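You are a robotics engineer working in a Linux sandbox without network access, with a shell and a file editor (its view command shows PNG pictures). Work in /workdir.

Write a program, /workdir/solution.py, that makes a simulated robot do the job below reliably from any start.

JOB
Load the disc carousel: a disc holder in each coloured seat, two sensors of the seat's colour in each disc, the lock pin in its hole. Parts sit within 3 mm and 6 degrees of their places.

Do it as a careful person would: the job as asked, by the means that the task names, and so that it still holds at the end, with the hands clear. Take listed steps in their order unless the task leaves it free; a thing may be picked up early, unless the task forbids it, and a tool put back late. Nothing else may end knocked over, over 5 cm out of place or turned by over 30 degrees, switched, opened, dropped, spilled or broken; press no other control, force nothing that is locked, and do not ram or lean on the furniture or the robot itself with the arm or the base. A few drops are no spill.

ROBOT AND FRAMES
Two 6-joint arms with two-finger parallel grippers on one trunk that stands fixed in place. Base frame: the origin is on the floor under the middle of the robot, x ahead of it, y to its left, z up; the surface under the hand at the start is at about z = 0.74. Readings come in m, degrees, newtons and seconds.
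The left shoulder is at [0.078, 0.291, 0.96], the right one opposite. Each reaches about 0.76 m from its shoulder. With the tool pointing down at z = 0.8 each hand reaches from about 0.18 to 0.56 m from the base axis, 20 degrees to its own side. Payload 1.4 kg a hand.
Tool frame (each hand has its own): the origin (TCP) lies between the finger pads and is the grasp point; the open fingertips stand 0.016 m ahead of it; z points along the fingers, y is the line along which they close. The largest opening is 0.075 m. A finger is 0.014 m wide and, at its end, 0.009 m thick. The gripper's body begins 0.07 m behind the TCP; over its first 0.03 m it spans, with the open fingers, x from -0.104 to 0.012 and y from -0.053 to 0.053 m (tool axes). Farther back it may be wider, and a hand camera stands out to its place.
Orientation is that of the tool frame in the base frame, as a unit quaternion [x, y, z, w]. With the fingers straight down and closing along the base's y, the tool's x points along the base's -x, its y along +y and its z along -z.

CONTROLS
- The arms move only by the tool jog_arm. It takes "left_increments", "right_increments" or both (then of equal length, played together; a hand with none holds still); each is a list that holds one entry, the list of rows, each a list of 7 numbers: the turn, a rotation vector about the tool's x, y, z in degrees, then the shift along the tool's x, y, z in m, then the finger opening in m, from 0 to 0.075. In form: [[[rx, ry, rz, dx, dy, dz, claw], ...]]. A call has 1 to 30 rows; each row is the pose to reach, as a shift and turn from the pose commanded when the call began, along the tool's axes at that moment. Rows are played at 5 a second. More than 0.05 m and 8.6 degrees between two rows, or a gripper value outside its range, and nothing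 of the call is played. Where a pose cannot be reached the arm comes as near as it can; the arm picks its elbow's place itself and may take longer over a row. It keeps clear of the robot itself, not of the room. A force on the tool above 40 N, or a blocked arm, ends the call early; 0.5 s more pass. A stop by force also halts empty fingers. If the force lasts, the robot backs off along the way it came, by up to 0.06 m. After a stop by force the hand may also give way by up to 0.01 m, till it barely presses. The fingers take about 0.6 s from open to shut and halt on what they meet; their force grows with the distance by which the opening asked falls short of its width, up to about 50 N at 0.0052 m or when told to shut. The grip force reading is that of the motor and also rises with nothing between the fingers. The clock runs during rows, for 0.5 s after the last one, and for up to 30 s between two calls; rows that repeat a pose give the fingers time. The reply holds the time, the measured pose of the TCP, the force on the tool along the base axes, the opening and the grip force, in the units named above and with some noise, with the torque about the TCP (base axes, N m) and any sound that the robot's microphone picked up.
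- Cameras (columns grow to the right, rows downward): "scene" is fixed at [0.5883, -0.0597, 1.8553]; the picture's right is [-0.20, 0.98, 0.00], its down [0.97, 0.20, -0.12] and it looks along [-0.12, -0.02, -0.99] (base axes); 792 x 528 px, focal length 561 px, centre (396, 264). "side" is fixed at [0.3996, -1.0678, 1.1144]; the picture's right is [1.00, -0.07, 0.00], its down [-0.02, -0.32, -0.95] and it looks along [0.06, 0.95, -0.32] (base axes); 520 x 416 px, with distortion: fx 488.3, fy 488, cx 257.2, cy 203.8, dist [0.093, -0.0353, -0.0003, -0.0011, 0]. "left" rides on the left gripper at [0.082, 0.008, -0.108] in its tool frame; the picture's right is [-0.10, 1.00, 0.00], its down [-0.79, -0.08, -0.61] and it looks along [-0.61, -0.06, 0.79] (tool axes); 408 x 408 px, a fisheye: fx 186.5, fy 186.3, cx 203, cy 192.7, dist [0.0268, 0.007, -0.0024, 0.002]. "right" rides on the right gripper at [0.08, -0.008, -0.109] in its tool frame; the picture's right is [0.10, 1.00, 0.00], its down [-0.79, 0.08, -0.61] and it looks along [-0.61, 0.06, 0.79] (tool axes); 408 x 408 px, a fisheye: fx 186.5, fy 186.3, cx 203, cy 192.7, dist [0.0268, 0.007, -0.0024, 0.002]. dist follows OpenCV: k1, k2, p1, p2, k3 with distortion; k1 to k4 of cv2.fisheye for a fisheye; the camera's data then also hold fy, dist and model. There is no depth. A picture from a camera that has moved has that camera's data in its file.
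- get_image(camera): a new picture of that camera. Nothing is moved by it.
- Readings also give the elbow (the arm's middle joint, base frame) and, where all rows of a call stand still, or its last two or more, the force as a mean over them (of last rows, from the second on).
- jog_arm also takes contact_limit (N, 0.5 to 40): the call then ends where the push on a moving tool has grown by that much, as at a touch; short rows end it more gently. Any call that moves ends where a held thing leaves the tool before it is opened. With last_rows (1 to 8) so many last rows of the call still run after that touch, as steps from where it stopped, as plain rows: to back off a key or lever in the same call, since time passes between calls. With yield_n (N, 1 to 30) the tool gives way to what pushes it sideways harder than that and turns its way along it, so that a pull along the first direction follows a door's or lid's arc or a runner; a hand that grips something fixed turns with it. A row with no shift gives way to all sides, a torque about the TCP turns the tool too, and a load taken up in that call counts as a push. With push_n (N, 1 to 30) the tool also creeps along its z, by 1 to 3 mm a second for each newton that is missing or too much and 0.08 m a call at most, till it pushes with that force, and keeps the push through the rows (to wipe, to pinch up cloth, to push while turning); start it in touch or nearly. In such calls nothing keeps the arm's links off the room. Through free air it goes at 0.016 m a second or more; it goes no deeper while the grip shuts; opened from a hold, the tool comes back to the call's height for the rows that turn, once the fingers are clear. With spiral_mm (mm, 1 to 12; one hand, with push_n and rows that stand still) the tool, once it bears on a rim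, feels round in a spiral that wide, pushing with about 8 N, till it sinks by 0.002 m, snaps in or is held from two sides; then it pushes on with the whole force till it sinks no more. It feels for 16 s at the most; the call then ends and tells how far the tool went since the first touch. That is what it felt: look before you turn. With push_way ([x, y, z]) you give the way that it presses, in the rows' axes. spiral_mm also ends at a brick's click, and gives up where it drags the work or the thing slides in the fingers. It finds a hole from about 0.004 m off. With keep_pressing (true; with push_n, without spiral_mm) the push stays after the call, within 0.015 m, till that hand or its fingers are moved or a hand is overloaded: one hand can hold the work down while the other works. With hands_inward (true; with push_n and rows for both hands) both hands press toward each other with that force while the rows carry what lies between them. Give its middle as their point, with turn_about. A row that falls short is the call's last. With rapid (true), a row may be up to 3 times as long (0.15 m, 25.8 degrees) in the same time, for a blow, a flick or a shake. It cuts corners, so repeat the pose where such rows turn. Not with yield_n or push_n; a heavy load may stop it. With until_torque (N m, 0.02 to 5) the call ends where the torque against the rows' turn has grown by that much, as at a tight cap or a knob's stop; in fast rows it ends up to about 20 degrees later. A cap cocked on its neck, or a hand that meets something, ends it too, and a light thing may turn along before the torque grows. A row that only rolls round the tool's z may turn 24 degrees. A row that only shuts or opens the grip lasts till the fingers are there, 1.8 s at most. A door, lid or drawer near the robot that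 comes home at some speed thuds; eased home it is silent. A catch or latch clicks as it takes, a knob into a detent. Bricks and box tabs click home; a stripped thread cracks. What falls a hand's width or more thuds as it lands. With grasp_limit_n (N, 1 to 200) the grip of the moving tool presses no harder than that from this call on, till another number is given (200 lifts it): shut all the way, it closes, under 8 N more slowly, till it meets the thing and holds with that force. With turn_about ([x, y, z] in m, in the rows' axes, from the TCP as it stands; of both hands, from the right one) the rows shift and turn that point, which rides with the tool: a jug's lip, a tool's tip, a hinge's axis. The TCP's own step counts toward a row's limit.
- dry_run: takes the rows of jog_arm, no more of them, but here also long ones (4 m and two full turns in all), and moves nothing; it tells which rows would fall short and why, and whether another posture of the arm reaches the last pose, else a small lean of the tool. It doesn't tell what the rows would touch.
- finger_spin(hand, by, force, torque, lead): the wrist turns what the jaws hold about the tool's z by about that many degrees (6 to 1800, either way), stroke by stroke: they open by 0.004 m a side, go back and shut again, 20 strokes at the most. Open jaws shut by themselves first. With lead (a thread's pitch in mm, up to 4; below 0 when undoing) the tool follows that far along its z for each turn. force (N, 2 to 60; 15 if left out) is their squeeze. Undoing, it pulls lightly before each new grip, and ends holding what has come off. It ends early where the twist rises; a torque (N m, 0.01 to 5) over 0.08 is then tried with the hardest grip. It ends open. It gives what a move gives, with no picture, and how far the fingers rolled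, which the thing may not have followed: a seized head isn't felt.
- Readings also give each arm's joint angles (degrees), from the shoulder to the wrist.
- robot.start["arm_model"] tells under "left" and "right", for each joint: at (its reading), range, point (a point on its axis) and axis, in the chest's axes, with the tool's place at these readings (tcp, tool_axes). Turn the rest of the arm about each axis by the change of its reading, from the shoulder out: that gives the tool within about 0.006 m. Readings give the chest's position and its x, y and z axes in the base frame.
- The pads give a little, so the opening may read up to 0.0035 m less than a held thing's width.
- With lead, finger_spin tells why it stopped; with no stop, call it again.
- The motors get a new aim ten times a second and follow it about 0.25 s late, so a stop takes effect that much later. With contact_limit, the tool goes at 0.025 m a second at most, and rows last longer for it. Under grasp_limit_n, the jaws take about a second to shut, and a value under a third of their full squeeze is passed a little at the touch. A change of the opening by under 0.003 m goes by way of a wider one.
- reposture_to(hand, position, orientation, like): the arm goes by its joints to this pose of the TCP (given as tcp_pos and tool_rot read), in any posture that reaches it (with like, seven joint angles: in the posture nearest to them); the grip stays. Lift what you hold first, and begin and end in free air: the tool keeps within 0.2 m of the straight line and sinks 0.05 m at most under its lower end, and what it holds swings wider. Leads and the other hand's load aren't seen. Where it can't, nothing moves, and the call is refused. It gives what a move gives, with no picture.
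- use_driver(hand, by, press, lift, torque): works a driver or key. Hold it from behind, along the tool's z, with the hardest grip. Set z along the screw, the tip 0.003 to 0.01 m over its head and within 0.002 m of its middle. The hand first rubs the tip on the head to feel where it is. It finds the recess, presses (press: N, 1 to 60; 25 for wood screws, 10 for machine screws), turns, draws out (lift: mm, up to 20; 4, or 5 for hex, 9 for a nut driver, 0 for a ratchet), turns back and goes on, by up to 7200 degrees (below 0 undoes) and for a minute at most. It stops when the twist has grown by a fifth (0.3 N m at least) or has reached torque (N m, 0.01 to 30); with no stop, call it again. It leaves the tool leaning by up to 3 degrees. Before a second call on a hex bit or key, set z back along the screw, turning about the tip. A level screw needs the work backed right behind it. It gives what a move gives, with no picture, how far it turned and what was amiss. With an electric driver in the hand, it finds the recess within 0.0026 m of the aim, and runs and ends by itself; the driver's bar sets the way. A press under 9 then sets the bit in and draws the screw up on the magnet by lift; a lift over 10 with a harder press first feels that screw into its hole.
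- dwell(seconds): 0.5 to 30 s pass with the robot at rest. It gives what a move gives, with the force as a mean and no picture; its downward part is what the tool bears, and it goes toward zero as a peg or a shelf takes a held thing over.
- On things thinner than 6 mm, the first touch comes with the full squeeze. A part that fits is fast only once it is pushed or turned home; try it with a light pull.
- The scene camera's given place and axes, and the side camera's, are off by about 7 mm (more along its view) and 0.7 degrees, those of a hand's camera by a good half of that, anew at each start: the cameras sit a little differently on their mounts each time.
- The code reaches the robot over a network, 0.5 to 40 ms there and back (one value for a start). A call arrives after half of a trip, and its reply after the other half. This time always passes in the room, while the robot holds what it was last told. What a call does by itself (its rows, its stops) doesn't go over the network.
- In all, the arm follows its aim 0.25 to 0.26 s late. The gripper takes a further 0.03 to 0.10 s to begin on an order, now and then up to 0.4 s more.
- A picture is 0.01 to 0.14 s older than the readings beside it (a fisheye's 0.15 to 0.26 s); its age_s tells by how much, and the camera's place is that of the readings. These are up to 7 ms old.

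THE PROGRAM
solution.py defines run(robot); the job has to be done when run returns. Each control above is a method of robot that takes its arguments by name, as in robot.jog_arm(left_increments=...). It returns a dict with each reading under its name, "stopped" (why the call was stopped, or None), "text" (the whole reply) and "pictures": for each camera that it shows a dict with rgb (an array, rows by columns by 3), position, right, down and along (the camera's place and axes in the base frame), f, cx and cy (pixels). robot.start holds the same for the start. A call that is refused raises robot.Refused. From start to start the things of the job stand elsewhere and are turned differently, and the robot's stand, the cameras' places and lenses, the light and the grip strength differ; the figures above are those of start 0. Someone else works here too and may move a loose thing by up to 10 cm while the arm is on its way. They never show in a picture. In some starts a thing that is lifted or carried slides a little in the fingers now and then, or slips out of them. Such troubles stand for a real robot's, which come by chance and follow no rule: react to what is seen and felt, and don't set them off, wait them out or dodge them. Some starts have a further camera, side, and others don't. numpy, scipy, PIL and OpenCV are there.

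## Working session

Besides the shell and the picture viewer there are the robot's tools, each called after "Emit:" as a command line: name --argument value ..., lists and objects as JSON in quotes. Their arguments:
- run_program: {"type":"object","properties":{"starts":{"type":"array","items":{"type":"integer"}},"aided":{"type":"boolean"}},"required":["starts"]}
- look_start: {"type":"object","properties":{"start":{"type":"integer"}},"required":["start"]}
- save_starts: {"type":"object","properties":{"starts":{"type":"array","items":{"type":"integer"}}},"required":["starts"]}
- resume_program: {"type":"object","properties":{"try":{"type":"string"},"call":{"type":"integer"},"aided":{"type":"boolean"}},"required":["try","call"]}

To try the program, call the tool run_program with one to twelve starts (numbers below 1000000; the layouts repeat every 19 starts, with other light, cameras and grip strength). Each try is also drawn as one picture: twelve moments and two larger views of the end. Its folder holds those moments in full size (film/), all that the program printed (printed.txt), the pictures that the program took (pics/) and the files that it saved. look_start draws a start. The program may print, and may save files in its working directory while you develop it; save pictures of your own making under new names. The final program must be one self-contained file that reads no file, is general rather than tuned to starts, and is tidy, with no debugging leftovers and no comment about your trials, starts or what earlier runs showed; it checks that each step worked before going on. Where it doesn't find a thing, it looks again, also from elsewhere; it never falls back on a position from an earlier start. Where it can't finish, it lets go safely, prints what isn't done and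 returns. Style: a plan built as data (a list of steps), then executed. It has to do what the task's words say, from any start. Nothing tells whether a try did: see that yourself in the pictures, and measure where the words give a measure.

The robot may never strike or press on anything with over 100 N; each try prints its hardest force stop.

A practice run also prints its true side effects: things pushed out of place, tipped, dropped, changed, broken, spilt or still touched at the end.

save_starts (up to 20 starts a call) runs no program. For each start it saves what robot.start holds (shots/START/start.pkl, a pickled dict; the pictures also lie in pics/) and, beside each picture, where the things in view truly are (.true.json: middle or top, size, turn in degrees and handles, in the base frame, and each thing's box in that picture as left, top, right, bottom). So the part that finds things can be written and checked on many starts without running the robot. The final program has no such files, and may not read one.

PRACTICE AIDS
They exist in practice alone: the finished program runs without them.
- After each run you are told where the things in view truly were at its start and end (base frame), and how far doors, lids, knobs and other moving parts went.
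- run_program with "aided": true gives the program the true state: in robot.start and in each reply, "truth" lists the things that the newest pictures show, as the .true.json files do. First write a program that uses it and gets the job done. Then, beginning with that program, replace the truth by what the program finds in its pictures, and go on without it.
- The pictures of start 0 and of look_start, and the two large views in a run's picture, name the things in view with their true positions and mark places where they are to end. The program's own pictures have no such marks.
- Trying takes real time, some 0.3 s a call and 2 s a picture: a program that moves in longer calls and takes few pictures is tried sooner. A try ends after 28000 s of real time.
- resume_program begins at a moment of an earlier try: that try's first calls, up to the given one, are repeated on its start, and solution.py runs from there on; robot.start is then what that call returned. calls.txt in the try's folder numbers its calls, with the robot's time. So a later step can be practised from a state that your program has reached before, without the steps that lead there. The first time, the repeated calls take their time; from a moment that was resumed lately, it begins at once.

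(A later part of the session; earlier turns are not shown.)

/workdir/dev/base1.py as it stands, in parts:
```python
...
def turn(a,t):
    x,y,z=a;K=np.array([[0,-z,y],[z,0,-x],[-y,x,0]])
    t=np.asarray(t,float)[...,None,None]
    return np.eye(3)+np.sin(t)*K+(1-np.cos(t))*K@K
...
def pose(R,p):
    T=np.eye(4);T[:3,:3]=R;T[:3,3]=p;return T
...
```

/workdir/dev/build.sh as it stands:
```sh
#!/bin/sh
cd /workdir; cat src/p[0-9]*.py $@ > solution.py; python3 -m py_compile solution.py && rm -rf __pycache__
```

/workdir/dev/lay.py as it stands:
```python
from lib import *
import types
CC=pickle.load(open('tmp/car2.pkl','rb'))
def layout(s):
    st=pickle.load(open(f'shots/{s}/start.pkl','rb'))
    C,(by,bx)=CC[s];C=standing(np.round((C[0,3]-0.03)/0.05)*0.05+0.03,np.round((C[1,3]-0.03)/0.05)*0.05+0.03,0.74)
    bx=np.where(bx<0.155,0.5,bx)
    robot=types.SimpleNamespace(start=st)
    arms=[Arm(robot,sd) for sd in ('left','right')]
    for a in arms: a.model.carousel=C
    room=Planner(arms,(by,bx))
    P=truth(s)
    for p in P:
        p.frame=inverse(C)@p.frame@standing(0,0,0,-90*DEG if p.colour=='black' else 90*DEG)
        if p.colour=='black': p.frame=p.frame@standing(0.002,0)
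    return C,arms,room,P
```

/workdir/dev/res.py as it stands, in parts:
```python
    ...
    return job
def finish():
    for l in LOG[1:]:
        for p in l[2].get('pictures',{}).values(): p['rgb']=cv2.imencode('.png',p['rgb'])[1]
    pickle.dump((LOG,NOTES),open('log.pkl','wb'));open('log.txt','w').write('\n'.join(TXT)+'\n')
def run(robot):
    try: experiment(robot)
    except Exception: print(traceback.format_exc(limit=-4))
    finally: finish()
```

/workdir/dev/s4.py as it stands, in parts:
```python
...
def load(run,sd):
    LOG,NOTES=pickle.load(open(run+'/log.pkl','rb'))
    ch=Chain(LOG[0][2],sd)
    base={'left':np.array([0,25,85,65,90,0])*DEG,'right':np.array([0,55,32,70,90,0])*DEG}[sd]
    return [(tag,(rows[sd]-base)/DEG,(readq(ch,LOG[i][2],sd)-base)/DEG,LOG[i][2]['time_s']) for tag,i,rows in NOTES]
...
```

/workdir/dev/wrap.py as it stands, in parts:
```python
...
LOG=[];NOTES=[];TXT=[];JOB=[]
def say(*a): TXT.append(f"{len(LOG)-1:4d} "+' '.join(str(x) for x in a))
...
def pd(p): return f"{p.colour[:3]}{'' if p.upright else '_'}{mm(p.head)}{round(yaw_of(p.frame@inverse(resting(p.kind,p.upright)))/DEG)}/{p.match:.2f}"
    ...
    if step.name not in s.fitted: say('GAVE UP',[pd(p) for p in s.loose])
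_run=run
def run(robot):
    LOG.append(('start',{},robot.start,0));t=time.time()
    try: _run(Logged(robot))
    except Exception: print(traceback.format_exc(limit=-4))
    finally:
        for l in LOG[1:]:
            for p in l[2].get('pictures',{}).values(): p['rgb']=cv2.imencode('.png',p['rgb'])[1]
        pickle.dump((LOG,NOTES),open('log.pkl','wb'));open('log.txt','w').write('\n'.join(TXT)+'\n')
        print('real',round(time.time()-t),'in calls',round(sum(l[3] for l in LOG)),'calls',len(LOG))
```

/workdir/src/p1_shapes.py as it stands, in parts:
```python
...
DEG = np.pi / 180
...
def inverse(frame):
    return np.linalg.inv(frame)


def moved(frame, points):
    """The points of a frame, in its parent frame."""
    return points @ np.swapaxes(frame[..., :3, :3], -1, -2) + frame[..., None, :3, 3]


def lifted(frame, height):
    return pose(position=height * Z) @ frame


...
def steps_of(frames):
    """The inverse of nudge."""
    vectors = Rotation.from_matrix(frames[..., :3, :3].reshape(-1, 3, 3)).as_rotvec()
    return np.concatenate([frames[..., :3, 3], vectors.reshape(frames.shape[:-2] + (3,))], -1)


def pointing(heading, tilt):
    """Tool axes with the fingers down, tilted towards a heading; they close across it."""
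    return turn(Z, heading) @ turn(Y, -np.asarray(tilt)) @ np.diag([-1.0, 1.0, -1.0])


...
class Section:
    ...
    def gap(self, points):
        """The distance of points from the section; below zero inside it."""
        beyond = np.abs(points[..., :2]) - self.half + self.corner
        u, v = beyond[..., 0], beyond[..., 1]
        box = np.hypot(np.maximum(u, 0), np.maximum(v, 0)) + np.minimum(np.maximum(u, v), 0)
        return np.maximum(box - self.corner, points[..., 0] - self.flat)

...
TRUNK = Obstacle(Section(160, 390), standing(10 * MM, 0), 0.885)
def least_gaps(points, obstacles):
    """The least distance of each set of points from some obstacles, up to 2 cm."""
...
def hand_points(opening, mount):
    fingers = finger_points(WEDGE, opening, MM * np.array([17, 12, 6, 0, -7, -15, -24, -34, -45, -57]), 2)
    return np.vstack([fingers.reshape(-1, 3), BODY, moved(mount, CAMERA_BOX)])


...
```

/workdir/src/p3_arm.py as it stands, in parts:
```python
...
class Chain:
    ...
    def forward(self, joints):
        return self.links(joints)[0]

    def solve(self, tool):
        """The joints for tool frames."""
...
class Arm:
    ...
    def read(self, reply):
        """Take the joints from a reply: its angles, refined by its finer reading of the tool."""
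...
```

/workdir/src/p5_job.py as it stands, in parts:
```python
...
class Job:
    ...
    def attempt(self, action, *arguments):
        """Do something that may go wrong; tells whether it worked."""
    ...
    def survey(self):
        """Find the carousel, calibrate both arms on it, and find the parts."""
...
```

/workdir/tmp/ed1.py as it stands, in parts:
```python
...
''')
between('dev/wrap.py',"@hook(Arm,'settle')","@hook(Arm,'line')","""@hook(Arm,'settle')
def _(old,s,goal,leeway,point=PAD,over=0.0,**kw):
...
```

```bash
cd /workdir; python3 - <<'E'
s=open('dev/wrap.py').read()
a=s.index("        for l in LOG[1:]:\n            for p in l[2].get('pictures'")
b=s.index("        print('real'")
s=s[:a]+"        finish()\n"+s[b:]
s=s.replace("_run=run\n","""def finish():
    pics={}
    for i,l in enumerate(LOG):
        for c,p in l[2].get('pictures',{}).items() if i else ():
            p['rgb']=cv2.imencode('.png',p['rgb'])[1]
            if c!='scene': pics[i]=p.pop('rgb')
    keys=list(pics)
    for k in range(0,len(keys),100): pickle.dump({i:pics[i] for i in keys[k:k+100]},open(f'pics{k//100}.pkl','wb'))
    pickle.dump((LOG,NOTES),open('log.pkl','wb'));open('log.txt','w').write('\\n'.join(TXT)+'\\n')
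_run=run
""")
open('dev/wrap.py','w').write(s)
s=open('dev/res.py').read()
a=s.index("def finish():");b=s.index("def run(robot)")
open('dev/res.py','w').write(s[:a]+s[b:])
s=open('dev/lib.py').read()
s=s.replace("    V={}\n","    V={}\n    for f in glob.glob(run+'/pics*.pkl'):\n        for i,b in pickle.load(open(f,'rb')).items(): LOG[i][2]['pictures'][LOG[i][1]['camera']]['rgb']=b\n")
open('dev/lib.py','w').write(s)
E
cat > /tmp/e.py <<'E'
def _run(robot):
    job=Job(robot);job.survey();job.attempt(job.seek);say('LOOSE',[pd(p) for p in job.loose])
    rng=np.random.default_rng(int(abs(robot.start['left_tcp_pos'][0])*1e4));out=[]
    t0=time.time()
    while len(out)<700 and time.time()-t0<600:
        arm=job.arms[len(out)%2];ch=arm.chain
        y=arm.outward*rng.uniform(-0.2,0.55);z=0.76+rng.uniform(0,1)**2*0.2
        A=pointing(np.arctan2(y-0.3*arm.outward,0.15)+rng.uniform(-118,118)*DEG,rng.uniform(-40,45)*DEG)@turn(X,rng.normal()*10*DEG)
        xs=np.linspace(0.33,0.10,24);F=pose(A,np.c_[xs,0*xs+y,0*xs+z]);q=ch.solve(F)
        ok=(np.minimum(q-ch.limits[:,0],ch.limits[:,1]-q).min(1)>2*DEG)&(q[:,2]>25*DEG)
        g=least_gaps(moved(F,hand_points(0.03,arm.mount)),[TRUNK])
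        st=np.flatnonzero(ok&(g>0.019))
        if not len(st): continue
        a=st[0];b=a
        while b+1<24 and ok[b+1]: b+=1
        if g[b]>0.019 and (y*arm.outward>0.05 or rng.random()<0.5): continue
        top=ch.solve(lifted(F[a],max(0.95-z,0)))
        path=np.concatenate([ch.forward(np.linspace(arm.command,top,6)[1:]),F[a:b+1]])
        op=rng.choice([0.018,0.032,0.065])
        steps=steps_of(inverse(ch.forward(arm.command))@path)
        try: r=robot.r.dry_run(**{arm.side+'_increments':[np.c_[steps[:,3:]/DEG,steps[:,:3],np.full(len(path),op)].tolist()]})
        except robot.Refused as e: say('REF',e);continue
        if len(out)<3: print(r.keys(),r['text'][:1500])
        out.append((arm.side,path,op,arm.mount,r['text']))
    pickle.dump((out,robot.start['arm_model']),open('dry.pkl','wb'))
E
sh dev/build.sh dev/wrap.py /tmp/e.py; cp /tmp/e.py dev/probe_trunk.py
```

```text
(no output)
```

Emit:
run_program --starts '[23,16]'

```text
start 23: the program ran to its end; ended at 121 s after 771 calls; force stops 0; side effects: none; picture: runs/028_start23/film.png
truly, at the start (base frame, m): disc holder middle [0.535, -0.109, 0.75], turned 72.0 degrees; green-top sensor middle [0.257, -0.601, 0.758], turned -77.0 degrees; green-top sensor middle [0.46, -0.454, 0.758], turned -81.0 degrees; disc holder middle [0.49, 0.143, 0.75], turned 91.0 degrees; blue-top sensor middle [0.253, -0.283, 0.758], turned -77.0 degrees; blue-top sensor middle [0.444, -0.51, 0.758], turned 53.0 degrees; disc holder middle [0.255, 0.26, 0.75], turned -27.0 degrees; purple-top sensor middle [0.442, -0.596, 0.758], turned 71.0 degrees; purple-top sensor middle [0.476, -0.301, 0.758], turned -152.0 degrees; disc holder middle [0.4, 0.093, 0.75], turned -66.0 degrees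; red-top sensor middle [0.537, -0.373, 0.758], turned 53.0 degrees; red-top sensor middle [0.512, -0.477, 0.758], turned -64.0 degrees; disc holder middle [0.53, 0.039, 0.75], turned -127.0 degrees; yellow-top sensor middle [0.209, -0.457, 0.758], turned -125.0 degrees; yellow-top sensor middle [0.216, -0.158, 0.758], turned -79.0 degrees; lock pin middle [0.536, -0.27, 0.763], turned -166.0 degrees
truly, at the end (base frame, m): disc holder middle [0.535, -0.109, 0.75], turned 72.0 degrees; green-top sensor middle [0.257, -0.601, 0.758], turned -77.0 degrees; green-top sensor middle [0.46, -0.454, 0.758], turned -81.0 degrees; disc holder middle [0.49, 0.143, 0.75], turned 91.0 degrees; blue-top sensor middle [0.253, -0.283, 0.758], turned -77.0 degrees; blue-top sensor middle [0.444, -0.51, 0.758], turned 53.0 degrees; disc holder middle [0.255, 0.26, 0.75], turned -27.0 degrees; purple-top sensor middle [0.442, -0.596, 0.758], turned 71.0 degrees; purple-top sensor middle [0.476, -0.301, 0.758], turned -152.0 degrees; disc holder middle [0.4, 0.093, 0.75], turned -66.0 degrees; red-top sensor middle [0.537, -0.373, 0.758], turned 53.0 degrees; red-top sensor middle [0.512, -0.477, 0.758], turned -64.0 degrees; disc holder middle [0.53, 0.039, 0.75], turned -127.0 degrees; yellow-top sensor middle [0.209, -0.457, 0.758], turned -125.0 degrees; yellow-top sensor middle [0.216, -0.158, 0.758], turned -79.0 degrees; lock pin middle [0.536, -0.27, 0.763], turned -166.0 degrees
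dict_keys(['stopped', 'text', 'left hand would fall short', 'pictures']) left hand would fall short: row 3, 4, 5, 6, 7, 8, 9, 10, 11, 12, 13, 14, 15, 16, 17, 18, 19 (row 3: joint 4 at its end (1 is at the shoulder); short by 0.066 m and 9.0 degrees; no clear posture reaches the last pose from here)
dict_keys(['stopped', 'text', 'right hand would fall short', 'pictures']) right hand would fall short: row 13, 14, 15, 16, 17, 18, 19, 20, 21, 22, 23, 24, 25, 26, 27, 28, 29 (row 13: the arm would meet the robot's body; short by 0.007 m and 0.0 degrees; no clear posture reaches the last pose from here)
dict_keys(['stopped', 'text', 'left hand would fall short', 'pictures']) left hand would fall short: row 22, 23, 24, 25, 26, 27, 28, 29 (row 22: the arm would meet the robot's body; short by 0.011 m and 0.0 degrees; no clear posture reaches the last pose from here)
real 402 in calls 91 calls 72

start 16: the program ran to its end; ended at 98 s after 758 calls; force stops 0; side effects: none; picture: runs/028_start16/film.png
truly, at the start (base frame, m): disc holder middle [0.277, 0.177, 0.75], turned -124.0 degrees; green-top sensor middle [0.198, -0.27, 0.758], turned -135.0 degrees; green-top sensor middle [0.395, -0.432, 0.758], turned -178.0 degrees; disc holder middle [0.392, 0.162, 0.75], turned 51.0 degrees; blue-top sensor middle [0.588, -0.354, 0.758], turned -150.0 degrees; blue-top sensor middle [0.372, -0.269, 0.758], turned 150.0 degrees; disc holder middle [0.208, 0.011, 0.75], turned 42.0 degrees; purple-top sensor middle [0.441, -0.5, 0.758], turned -145.0 degrees; purple-top sensor middle [0.508, -0.555, 0.758], turned -104.0 degrees; disc holder middle [0.44, 0.056, 0.75], turned 1.0 degrees; red-top sensor middle [0.188, -0.511, 0.758], turned 97.0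 degrees; red-top sensor middle [0.284, -0.341, 0.758], turned 37.0 degrees; disc holder middle [0.288, 0.312, 0.75], turned -3.0 degrees; yellow-top sensor middle [0.171, -0.384, 0.758], turned 64.0 degrees; yellow-top sensor middle [0.434, -0.292, 0.758], turned 13.0 degrees; lock pin middle [0.276, -0.604, 0.763], turned 55.0 degrees
truly, at the end (base frame, m): disc holder middle [0.277, 0.177, 0.75], turned -124.0 degrees; green-top sensor middle [0.198, -0.27, 0.758], turned -135.0 degrees; green-top sensor middle [0.395, -0.432, 0.758], turned -178.0 degrees; disc holder middle [0.392, 0.162, 0.75], turned 51.0 degrees; blue-top sensor middle [0.588, -0.354, 0.758], turned -150.0 degrees; blue-top sensor middle [0.372, -0.269, 0.758], turned 150.0 degrees; disc holder middle [0.208, 0.011, 0.75], turned 42.0 degrees; purple-top sensor middle [0.441, -0.5, 0.758], turned -145.0 degrees; purple-top sensor middle [0.508, -0.555, 0.758], turned -104.0 degrees; disc holder middle [0.44, 0.056, 0.75], turned 1.0 degrees; red-top sensor middle [0.188, -0.511, 0.758], turned 97.0 degrees; red-top sensor middle [0.284, -0.341, 0.758], turned 37.0 degrees; disc holder middle [0.288, 0.312, 0.75], turned -3.0 degrees; yellow-top sensor middle [0.171, -0.384, 0.758], turned 64.0 degrees; yellow-top sensor middle [0.434, -0.292, 0.758], turned 13.0 degrees; lock pin middle [0.276, -0.604, 0.763], turned 55.0 degrees
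dict_keys(['stopped', 'text', 'left hand would fall short', 'pictures']) left hand would fall short: row 5, 6, 7, 8, 9, 10, 11, 12, 13, 14, 15, 16, 17, 18, 19, 20, 21, 22, 23, 24, 25, 26, 27, 28, 29 (row 5: joint 6 at its end (1 is at the shoulder); short by 0.057 m and 128.0 degrees; no clear posture reaches the last pose from here)
dict_keys(['stopped', 'text', 'right hand would fall short', 'pictures']) right hand would fall short: row 18, 19 (row 18: the arm would meet the robot's body; short by 0.01 m and 0.0 degrees; no clear posture reaches the last pose from here)
dict_keys(['stopped', 'text', 'left hand would fall short', 'pictures']) left hand would fall short: row 16, 17, 18, 19, 20, 21, 22, 23, 24, 25, 26, 27, 28, 29 (row 16: the arm would meet the robot's body; short by 0.01 m and 0.0 degrees; no clear posture reaches the last pose from here)
real 351 in calls 72 calls 59
```

```bash
cd /workdir; export OMP_NUM_THREADS=1 OPENBLAS_NUM_THREADS=1; grep LOOSE runs/028_start23/log.txt; cat > dev/trunk.py <<'E'
from lay import *
import re
C,arms,room,P=layout(0);A={a.side:a for a in arms}
B=[];from collections import Counter;why=Counter()
for s in (23,16):
    out,_=pickle.load(open(f'runs/028_start{s}/dry.pkl','rb'))
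    for side,path,op,mount,text in out:
        m=re.search(r'\(row (\d+): (.*?); short by ([\d.]+) m',text)
        if not m: why['ok']+=1;B.append((side,path[-1],None,op,'ok'));continue
        k=int(m[1])-1;why[m[2][:20],k>5]+=1
        if k>5 and 'body' in m[2]: B.append((side,path[k-1],path[k],op,float(m[3])))
if __name__=='__main__':
    print(why)
    R=[]
    for side,a,b,op,sh in B:
        if b is None: continue
        arm=A[side];H=hand_points(op,arm.mount);T=pose(position=min(sh,0.01)*X)@b
        q=arm.chain.solve(T);pts=moved(T,H)
        aside=TRUNK.section.gap(moved(inverse(TRUNK.frame),pts));above=pts[:,2]-TRUNK.top
        g=np.where((aside>0)&(above>0),np.hypot(aside,above),np.maximum(aside,above));k=g.argmin()
        R.append((round(g[k]*1000),side[0],(T[:3,3]*1000).round().astype(int).tolist(),(q/DEG).round().astype(int).tolist(),'pt',(H[k]*1000).round().astype(int).tolist(),(pts[k]*1000).round().astype(int).tolist(),sh))
    R.sort(key=lambda r:r[0]);print(len(R),np.percentile([r[0] for r in R],[0,5,25,50,75,90,95,100]))
    for r in R[::12]: print(*r)
E
python3 dev/trunk.py
```

```text
  71 LOOSE ['ora[157.4 -100.7 33.8]0/0.94', 'red[132.6 -306.4 29.0]24/0.95', 'red[157.7 -202.2 29.0]142/0.94', 'yel[-163.6 12.2 29.0]13/0.87', 'pur[62.1 -429.3 29.0]160/0.87', 'pur[96.6 -130.2 29.0]119/0.95', 'blu[64.4 -343.1 29.0]140/0.81', 'gre[-122.4 -433.7 29.0]17/0.78', 'bla[-125.3 428.7 10.8]-117/0.63', 'bla[111.9 312.9 10.8]1/0.66', 'gre[80.0 -283.4 29.0]11/0.80', 'bla[148.7 209.7 10.8]143/0.75', 'bla[156.8 60.2 10.8]-17/0.83', 'bla[18.2 261.8 10.8]-156/0.84', 'blu[-127.7 -113.0 29.0]14/0.86', 'yel[-208.6 -55.1 53.0]0/0.56']
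Counter({('the arm would meet t', True): 854, ('joint 4 at its end (', False): 330, 'ok': 76, ('the arm would meet t', False): 72, ('joint 6 at its end (', False): 65, ('joint 4, 6 at its en', False): 2, ("the arm can't take t", False): 1})
851 [-33. -19.  -9.   0.   7.  19.  31.  78.]
-33 l [189, 192, 766] [20, 12, 153, 14, 71, 5] pt [91, 22, -99] [116, 266, 852] 0.009
-26 l [219, 75, 767] [42, 24, 132, 16, 72, 17] pt [93, -4, -99] [144, 142, 859] 0.009
-22 l [130, -30, 882] [90, 23, 102, 63, 128, 95] pt [6, -18, 17] [137, -46, 863] 0.01
-20 r [287, 71, 778] [59, 44, 89, 38, 105, 55] pt [107, 2, -123] [149, 68, 865] 0.007
-19 r [200, -49, 762] [57, 32, 118, 32, 90, 27] pt [90, 4, -102] [121, -87, 866] 0.012
-17 r [270, -422, 763] [-26, 15, 144, 8, 97, 4] pt [104, -24, -123] [153, -365, 861] 0.011
-16 r [270, -106, 770] [64, 44, 110, 46, 116, -52] pt [-104, 53, -100] [154, -10, 800] 0.011
-15 r [210, 90, 841] [73, 21, 118, 9, 107, 30] pt [88, -22, -102] [123, -11, 870] 0.013
-14 l [216, 348, 830] [-5, -31, 163, 26, 110, 33] pt [93, -4, -99] [127, 254, 871] 0.006
-13 r [174, -281, 878] [26, -15, 143, 65, 115, 72] pt [6, -32, 17] [147, -307, 872] 0.004
-12 l [276, 359, 794] [-3, 0, 154, 8, 115, 36] pt [107, 23, -120] [158, 261, 848] 0.006
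-12 l [267, -4, 789] [54, 22, 128, 3, 89, 14] pt [110, -3, -120] [158, 101, 847] 0.007
-11 r [259, -427, 778] [-18, 12, 147, 8, 117, 20] pt [104, -24, -123] [159, -324, 855] 0.009
-11 l [264, -24, 782] [58, 25, 127, -2, 93, 10] pt [110, -3, -120] [159, 90, 831] 0.004
-10 l [180, 470, 760] [-60, 12, 150, 10, 93, 34] pt [97, 22, -128] [160, 355, 871] 0.012
-10 l [120, 180, 894] [53, -24, 142, 66, 97, 84] pt [6, -18, 17] [125, 164, 875] 0.012
-10 l [224, 317, 765] [-31, 19, 148, 20, 71, 23] pt [91, 22, -99] [148, 291, 875] 0.004
-9 r [210, -346, 853] [-43, -2, 143, 61, 53, -112] pt [7, 46, -24] [161, -347, 872] 0.011
-9 r [225, -379, 806] [-32, -10, 157, 17, 82, -3] pt [88, -22, -102] [110, -354, 876] 0.005
-9 l [216, 71, 760] [43, 24, 134, 24, 83, 100] pt [91, 22, -99] [161, 12, 869] 0.006
-8 r [230, -222, 780] [34, 3, 154, 14, 94, -24] pt [12, 53, -100] [162, -207, 870] 0.012
-8 l [176, 28, 773] [59, 32, 116, 39, 89, 64] pt [93, -4, -99] [91, 6, 877] 0.006
-7 r [250, -103, 774] [45, 10, 167, -39, 81, -25] pt [12, 53, -100] [163, -150, 829] 0.01
-6 l [205, 265, 836] [6, -29, 159, 33, 77, -24] pt [7, -49, -34] [164, 236, 869] 0.005
-5 r [225, -18, 779] [52, 19, 136, -2, 73, -4] pt [107, 2, -123] [165, -157, 839] 0.005
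-5 l [230, 29, 832] [52, 1, 148, -9, 76, -10] pt [8, -56, -57] [165, 50, 874] 0.01
-5 r [220, 125, 841] [66, 26, 111, 6, 78, -10] pt [8, 52, -45] [165, 100, 874] 0.011
-4 r [190, -286, 893] [43, -23, 147, 62, 105, -59] pt [-20, 21, 6] [165, -274, 881] 0.011
-4 l [220, 263, 813] [31, -5, 152, 27, 107, -5] pt [12, -53, -70] [166, 214, 863] 0.012
-3 r [240, -339, 813] [-30, -11, 157, 28, 57, -84] pt [12, 53, -70] [167, -348, 862] 0.012
-3 r [224, -241, 791] [-4, 1, 156, 19, 77, 48] pt [12, -53, -100] [167, -286, 879] 0.004
-2 r [200, -350, 866] [-2, -8, 141, 54, 95, -44] pt [7, 44, -15] [167, -321, 883] 0.012
-2 l [259, 334, 871] [27, -22, 160, 31, 121, -80] pt [-104, -53, -70] [168, 233, 868] 0.009
-1 l [260, 202, 761] [42, 20, 142, 21, 97, -69] pt [-104, -53, -100] [169, 111, 846] 0.01
-1 l [254, 278, 827] [35, -7, 155, 26, 109, -66] pt [-104, -53, -100] [164, 166, 884] 0.004
0 l [220, 359, 774] [-41, 28, 134, 38, 77, 32] pt [8, 56, -57] [170, 388, 830] 0.012
0 l [230, 236, 824] [47, 13, 139, 43, 109, -41] pt [-85, -53, -100] [170, 120, 878] 0.013
0 r [227, -370, 832] [-34, -1, 142, 51, 92, 105] pt [-57, -30, -24] [170, -387, 867] 0.007
0 r [236, -308, 792] [-15, -4, 156, 27, 62, -93] pt [12, 53, -100] [170, -351, 874] 0.006
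1 l [227, 159, 814] [40, 0, 144, 25, 81, -36] pt [12, -53, -70] [171, 174, 880] 0.007
1 l [235, 272, 765] [21, 3, 161, 10, 89, -66] pt [12, -53, -100] [171, 288, 858] 0.005
2 r [250, -57, 761] [41, 28, 127, 28, 56, -108] pt [-104, 53, -70] [172, -85, 869] 0.01
2 r [249, -181, 819] [51, 26, 122, 53, 104, -50] pt [-98, 56, -57] [172, -83, 839] 0.009
2 l [234, 311, 781] [5, -4, 160, 20, 113, 93] pt [12, 53, -100] [172, 263, 863] 0.004
3 r [228, -295, 771] [-19, 14, 149, 32, 55, -99] pt [8, 56, -57] [173, -325, 820] 0.008
3 l [249, 68, 801] [57, 26, 117, 39, 90, -46] pt [-98, -56, -57] [173, -15, 857] 0.009
3 r [190, -35, 761] [40, 35, 128, 21, 61, 74] pt [6, -11, 17] [173, -35, 749] 0.011
4 l [225, 320, 769] [-7, 5, 154, 23, 104, 80] pt [8, 56, -57] [174, 301, 827] 0.005
4 l [186, 338, 815] [-2, 10, 142, 44, 100, -5] pt [6, -11, 17] [174, 330, 799] 0.006
5 r [214, -2, 761] [54, 37, 110, 30, 68, -20] pt [6, 35, 17] [175, 4, 756] 0.004
5 l [220, 164, 808] [46, 20, 127, 44, 90, -26] pt [12, -53, -70] [175, 149, 883] 0.01
6 r [210, -393, 858] [-37, -12, 143, 44, 94, 38] pt [7, -46, -24] [163, -396, 881] 0.012
6 r [230, -362, 820] [-22, -9, 150, 37, 102, 84] pt [-46, -44, -15] [176, -389, 844] 0.011
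7 r [215, -360, 766] [-10, 16, 146, 30, 87, -73] pt [12, 53, -70] [177, -354, 845] 0.005
8 r [236, -36, 804] [51, 12, 138, 8, 68, -51] pt [-46, 53, -70] [178, -48, 883] 0.006
9 r [124, 77, 911] [90, 17, 103, 47, 125, 65] pt [6, 11, 17] [125, 89, 894] 0.004
9 l [210, 263, 863] [-10, -19, 149, 53, 54, -86] pt [93, -4, -99] [178, 392, 889] 0.01
10 r [209, -27, 873] [64, 20, 106, 54, 85, -42] pt [-46, 20, -15] [178, 11, 891] 0.009
12 r [189, -394, 796] [-42, 9, 144, 33, 80, -19] pt [12, 18, -70] [182, -388, 869] 0.009
13 l [210, 243, 867] [-20, 4, 143, 52, 61, 41] pt [7, 30, -24] [183, 262, 887] 0.011
14 l [289, 320, 812] [-22, -12, 165, -3, 55, -55] pt [73, -6, -114] [182, 397, 842] 0.009
15 r [179, -467, 761] [-40, 15, 148, 14, 96, -48] pt [12, 53, -100] [163, -405, 855] 0.009
16 r [269, -352, 834] [-47, 5, 148, 29, 61, 64] pt [-46, -53, -70] [185, -396, 864] 0.009
18 l [179, 277, 919] [13, -27, 138, 71, 104, 62] pt [6, 9, 17] [169, 283, 903] 0.009
20 r [237, -363, 848] [-32, -23, 155, 36, 91, 78] pt [-7, -53, -70] [173, -344, 905] 0.007
23 r [274, -370, 763] [-35, 13, 151, 11, 83, 84] pt [-46, -53, -100] [193, -392, 852] 0.004
27 l [240, 375, 832] [-47, 19, 130, 53, 74, 57] pt [-7, 53, -70] [190, 399, 901] 0.012
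30 r [204, -473, 832] [-38, 2, 140, 43, 121, 104] pt [-7, -53, -70] [190, -411, 893] 0.004
34 l [244, 425, 810] [-64, 25, 132, 40, 60, 47] pt [12, 53, -70] [178, 423, 869] 0.004
39 l [265, 402, 886] [-63, 5, 139, 46, 51, 64] pt [-46, 53, -70] [170, 424, 905] 0.005
44 l [195, 471, 814] [-40, 17, 129, 48, 91, -70] pt [-20, -38, 6] [192, 427, 814] 0.005
```

```bash
cd /workdir; ls; ls src dev runs | head -120; wc -l src/*.py
```

```text
dev
pics
runs
shots
solution.py
src
start0
tmp
dev:
a1.py
a2.py
a3.py
a4.py
a5.py
a6.py
b1.py
base1.py
build.sh
c1.py
c2.py
cal0.py
cal1.py
cal2.py
cam0.py
col0.py
crop0.py
e10.py
e5.py
e6.py
e7.py
e8.py
e9.py
ed.py
exp2.py
exp3.py
fing0.py
fr0.py
g1.py
geo0.py
hist.py
hull.py
kin0.py
lay.py
lay0.py
lib.py
m1.py
m2.py
path.py
probe_finger.py
probe_rim.py
probe_trunk.py
replay.py
res.py
rim.py
s1.py
s2.py
s3.py
s4.py
s5.py
s6.py
s7.py
s8.py
short.py
sil.py
stuck.py
t0.py
t1.py
t2.py
t3.py
t4.py
t5.py
t6.py
t7.py
t8.py
t9.py
trunk.py
u1.py
u2.py
v.py
wrap.py
z.py

runs:
002_start0
003_start0
004_start0
005_start0
005_start12
005_start16
006_start0
006_start16
007_start0
007_start16
008_start0
009_start0
010_start0
011_start1
011_start2
012_start3
012_start4
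012_start5
012_start6
013_start3
014_start16
014_start4
015_start11
015_start7
015_start8
015_start9
016_start8
016_start9
017_start11
017_start7
017_start8
017_start9
018_start10
018_start13
018_start14
018_start9
019_start13
020_start0
021_start0
022_start10
023_start12
023_start15
023_start16
023_start17
023_start18
  290 src/p1_shapes.py
  465 src/p2_vision.py
  408 src/p3_arm.py
  180 src/p4_plan.py
  485 src/p5_job.py
 1828 total
```

```bash
cd /workdir; cat src/p1_shapes.py
```

```text
"""Load the disc carousel: five disc holders, two sensors in each, then the lock pin.

All work is done in the carousel's frame: origin on the table under its axle, x towards
the purple seat, z up. Lengths are in metres. The motors' readings are some degrees off,
so each arm is calibrated on the coloured seats, and every grasp and every insertion is
aimed with the hand's camera.
"""
import re
from collections import Counter, namedtuple
from dataclasses import dataclass

import cv2
import numpy as np
from scipy import ndimage
from scipy.spatial.transform import Rotation

MM = 0.001
DEG = np.pi / 180
X, Y, Z = np.eye(3)


class Trouble(Exception):
    """A step did not work."""


# ---------------------------------------------------------------- poses

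def turn(axis, angle):
    """Rotation matrices about one unit axis."""
    x, y, z = axis
    cross = np.array([[0, -z, y], [z, 0, -x], [-y, x, 0]])
    angle = np.asarray(angle, float)[..., None, None]
    return np.eye(3) + np.sin(angle) * cross + (1 - np.cos(angle)) * (cross @ cross)


def pose(rotation=np.eye(3), position=(0, 0, 0)):
    position = np.asarray(position, float)
    frames = np.zeros(np.broadcast_shapes(rotation.shape[:-2], position.shape[:-1]) + (4, 4))
    frames[..., :3, :3], frames[..., :3, 3], frames[..., 3, 3] = rotation, position, 1
    return frames


def inverse(frame):
    return np.linalg.inv(frame)


def moved(frame, points):
    """The points of a frame, in its parent frame."""
    return points @ np.swapaxes(frame[..., :3, :3], -1, -2) + frame[..., None, :3, 3]


def lifted(frame, height):
    return pose(position=height * Z) @ frame


def standing(x, y, z=0.0, yaw=0.0):
    return pose(turn(Z, yaw), (x, y, z))


def yaw_of(frame):
    return np.arctan2(frame[1, 0], frame[0, 0])


def levelled(frame, like):
    """A frame with the height and the attitude of another one."""
    return pose(turn(Z, yaw_of(frame @ inverse(like))) @ like[:3, :3], (*frame[:2, 3], like[2, 3]))


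def nudge(steps):
    """The frames of (shift, rotation vector) six-vectors."""
    steps = np.asarray(steps, float)
    rotation = Rotation.from_rotvec(steps[..., 3:].reshape(-1, 3)).as_matrix()
    return pose(rotation.reshape(steps.shape[:-1] + (3, 3)), steps[..., :3])


def steps_of(frames):
    """The inverse of nudge."""
    vectors = Rotation.from_matrix(frames[..., :3, :3].reshape(-1, 3, 3)).as_rotvec()
    return np.concatenate([frames[..., :3, 3], vectors.reshape(frames.shape[:-2] + (3,))], -1)


def pointing(heading, tilt):
    """Tool axes with the fingers down, tilted towards a heading; they close across it."""
    return turn(Z, heading) @ turn(Y, -np.asarray(tilt)) @ np.diag([-1.0, 1.0, -1.0])


def unit(vectors):
    return vectors / (np.linalg.norm(vectors, axis=-1, keepdims=True) + 1e-12)


# ---------------------------------------------------------------- shapes

class Section:
    """A convex cross-section: a box with round corners, cut off at x = flat (all in mm)."""

    def __init__(self, half_x, half_y, corner=0.0, flat=np.inf):
        self.half, self.corner, self.flat = np.array([half_x, half_y]) * MM, corner * MM, flat * MM
        angles = (np.arange(144) + 0.5) * 2.5 * DEG
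        points = 1.5 * self.half * np.c_[np.cos(angles), np.sin(angles)]
        for _ in range(2):
            slopes = [self.gap(points + step) - self.gap(points - step) for step in np.eye(2) * 1e-5]
            self.normals = unit(np.stack(slopes, -1))
            for _ in range(30):
                points = points * (1 - self.gap(points) / self.half.max() / 1.5)[:, None]
        self.points = points

    def gap(self, points):
        """The distance of points from the section; below zero inside it."""
        beyond = np.abs(points[..., :2]) - self.half + self.corner
        u, v = beyond[..., 0], beyond[..., 1]
        box = np.hypot(np.maximum(u, 0), np.maximum(v, 0)) + np.minimum(np.maximum(u, v), 0)
        return np.maximum(box - self.corner, points[..., 0] - self.flat)

    def prism(self, low, high):
        return np.vstack([np.c_[self.points[::4], np.full(36, z)] for z in (low, high)])


def circle(radius, flat=np.inf):
    return Section(radius, radius, radius, flat)


TABLE_HEIGHT = 0.74
PLATE, PLATE_BOTTOM, PLATE_TOP = circle(136.5), 34 * MM, 46 * MM
RING, RING_TOP = circle(37.3), 52 * MM
SEAT, SEAT_DEPTH = circle(29.65, flat=26.35), RING_TOP - PLATE_TOP
SEATS = {colour: standing(0, 0, PLATE_TOP, 72 * DEG * index) @ standing(92 * MM, 0)
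         for index, colour in enumerate(("purple", "red", "yellow", "green", "blue"))}
DISC, DISC_HEIGHT = circle(29, flat=25.3), 20 * MM
MARK, MARK_PLACE = Section(1.63, 11.1), standing(24.07 * MM, 0, 20.3 * MM)
SLOT, SLOT_DEPTH = Section(6.25, 14.75, 4.75), 9 * MM
SLOTS = {"inner": standing(-13 * MM, 0, DISC_HEIGHT - SLOT_DEPTH),
         "outer": standing(13 * MM, 0, DISC_HEIGHT - SLOT_DEPTH)}
LOCK_RING, LOCK_HOLE, LOCK_DEPTH = circle(12.1), circle(8), 24 * MM
LOCK = standing(-116 * MM, 0, PLATE_TOP - LOCK_DEPTH)

# A kind of part: its bulk, the piece of it that is told by colour, and where it is gripped.
Kind = namedtuple("Kind", "name bulk height head head_low head_top grip_height")
DISC_KIND = Kind("disc holder", DISC, DISC_HEIGHT, DISC, 1.5 * MM, DISC_HEIGHT, 16 * MM)
SENSOR_KIND = Kind("sensor", Section(5.5, 14, 3), 36 * MM, Section(5.3, 12.55, 3.5), 21.3 * MM, 36.7 * MM, 26 * MM)
PIN_KIND = Kind("lock pin", circle(11.5), 46 * MM, circle(11.1), 24 * MM, 43.5 * MM, 37 * MM)
FALLEN = circle(23)


def head_of(kind):
    return (kind.head_low + kind.head_top) / 2 * Z


def resting(kind, upright):
    """The frame of a part that stands at the origin, or lies there with its head towards x."""
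    return np.eye(4) if upright else pose(turn(Y, 90 * DEG), (-kind.height / 2, 0, kind.bulk.half[0]))


# The parts by colour: kind, number, paint, and hue and saturation against the table's colour.
Sort = namedtuple("Sort", "kind count paint hue saturation")
SORTS = {"black": Sort(DISC_KIND, 5, None, None, None),
         "green": Sort(SENSOR_KIND, 2, (55, 150, 75), 125, 0.55),
         "blue": Sort(SENSOR_KIND, 2, (55, 105, 205), -138, 0.55),
         "purple": Sort(SENSOR_KIND, 2, (150, 70, 180), -59, 0.40),
         "red": Sort(SENSOR_KIND, 2, (210, 55, 55), 3, 0.95),
         "yellow": Sort(SENSOR_KIND, 2, (235, 180, 45), 36, 0.80),
         "orange": Sort(PIN_KIND, 1, (230, 80, 35), 11, 1.2)}


def similar(colour, other):
    """Whether two colours may be taken for each other."""
    return "black" in (colour, other) or abs(SORTS[colour].hue - SORTS[other].hue) < 20


# Upright prisms that the hands keep clear of: the carousel with its foot, racks and bin.
Obstacle = namedtuple("Obstacle", "section frame top")
STATION = [Obstacle(PLATE, standing(0, 0), PLATE_TOP),
           *[Obstacle(RING, seat, RING_TOP) for seat in SEATS.values()],
           Obstacle(Section(136, 80), standing(0, 0), 12 * MM),
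           Obstacle(Section(20, 111), standing(-3 * MM, -292 * MM), 13 * MM),
           Obstacle(Section(20, 111), standing(-95 * MM, -292 * MM), 13 * MM),
           Obstacle(Section(24, 24), standing(91 * MM, -235 * MM), 31 * MM),
           Obstacle(Section(120, 95), standing(395 * MM, 390 * MM), 130 * MM)]
# The robot's own shoulder plate, in the base frame, with the room that the robot keeps round it.
TRUNK = Obstacle(Section(160, 390), standing(10 * MM, 0), 0.885)


def least_gaps(points, obstacles):
    """The least distance of each set of points from some obstacles, up to 2 cm."""
    least, low, high = np.full(len(points), 0.02), points.min(1), points.max(1)
    for section, frame, top in obstacles:
        beyond = np.maximum(low - frame[:3, 3], frame[:3, 3] - high)[:, :2].max(1)
        near = (beyond < np.linalg.norm(section.half) + 0.02) & (low[:, 2] < top + 0.02)
        if near.any():
            aside, above = section.gap(moved(inverse(frame), points[near])), points[near, :, 2] - top
            gaps = np.where((aside > 0) & (above > 0), np.hypot(aside, above), np.maximum(aside, above))
            least[near] = np.minimum(least[near], gaps.min(1))
    return least


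# A finger's sections along the tool's z: z, near edge, far edge, thickness.
FINGER = MM * np.array([[17, 6.1, -6.2, 2.4], [8, 6.5, -14.2, 3.7], [0, 6.4, -20.3, 5.1],
                        [-10, 6.4, -26.5, 7.0], [-20, 7.1, -32.8, 10.3], [-32, 6.9, -40.7, 15.4],
                        [-44, 7.3, -49.9, 20.1], [-50, 12, -90, 23], [-70, 12, -90, 23]])
# The room that a finger needs: the wedge between its tip and its root.
WEDGE = MM * np.array([[17, 6.1, -6.2, 2.4], [-57, 8, -98, 23]])
PAD = 10 * MM * Z
WIDEST = 75 * MM


def finger_at(shape, heights):
    return [np.interp(-heights, -shape[:, 0], column) for column in shape[:, 1:].T]


def finger_points(shape, opening, heights, across):
    """Points of both fingers, by finger and height."""
    near, far, thickness = finger_at(shape, heights)
    x = near[:, None] + (far - near)[:, None] * np.linspace(0, 1, across)
    faces = [np.stack(np.broadcast_arrays(x, y, heights[:, None]), -1)
             for y in (opening / 2, opening / 2 + thickness[:, None])]
    finger = np.concatenate(faces, 1)
    return np.stack([finger, finger * (1, -1, 1)])


def finger_gaps(tools, opening, obstacles):
    """For each of some tool frames: about how far the fingers stay from the obstacles' top edges."""
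    rims = np.vstack([moved(frame, np.c_[section.points[::2], np.full(72, top - frame[2, 3])])
                      for section, frame, top in obstacles])
    near = (rims > tools[:, :3, 3].min(0) - 0.12) & (rims < tools[:, :3, 3].max(0) + 0.12)
    x, y, z = np.moveaxis(moved(inverse(tools), rims[near.all(1)]), -1, 0)
    y, (near, far, thickness) = np.abs(y) - opening / 2, finger_at(WEDGE, z)
    return np.max([x - near, 0.63 * (far - x), -y, y - thickness, z - WEDGE[0, 0]], 0).min(1, initial=0.02)


def box_points(low, high, counts):
    axes = [np.linspace(*span) for span in zip(low, high, counts)]
    return MM * np.stack(np.meshgrid(*axes), -1).reshape(-1, 3)


BODY = box_points((-104, -53, -70), (12, 53, -100), (7, 7, 2))
CAMERA_BOX = box_points((-13, -13, -26), (13, 13, 1), (3, 3, 2))


def hand_points(opening, mount):
    fingers = finger_points(WEDGE, opening, MM * np.array([17, 12, 6, 0, -7, -15, -24, -34, -45, -57]), 2)
    return np.vstack([fingers.reshape(-1, 3), BODY, moved(mount, CAMERA_BOX)])


@dataclass(eq=False)
class Part:
    colour: str
    frame: np.ndarray
    error: float = np.inf
    match: float = 0.0
    view: object = None
    failures: tuple = ()

    @property
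    def kind(self):
        return SORTS[self.colour].kind

    @property
    def upright(self):
        return bool(self.frame[2, 2] > 0.7)

    @property
    def on_table(self):
        return self.solid[:, 2].min() < 3 * MM

    @property
    def solid(self):
        return moved(self.frame, self.kind.bulk.prism(0, self.kind.height))

    @property
    def obstacle(self):
        if self.upright:
            return Obstacle(self.kind.bulk, self.frame, self.solid[:, 2].max())
        return Obstacle(FALLEN, pose(position=self.solid.mean(0)), self.solid[:, 2].max())

    @property
    def head(self):
        return moved(self.frame, head_of(self.kind)[None])[0]

    @property
    def merit(self):
        return self.match ** 2 / self.error

    def distance(self, other):
        return np.linalg.norm((self.head - other.head)[:2])

    def may_be(self, other):
        """Whether this sighting may be of a part that is known already."""
        doubt = 2 * self.error * (self.colour == other.colour)
        return self.distance(other) < self.kind.bulk.half.min() + other.kind.bulk.half.min() + doubt
```

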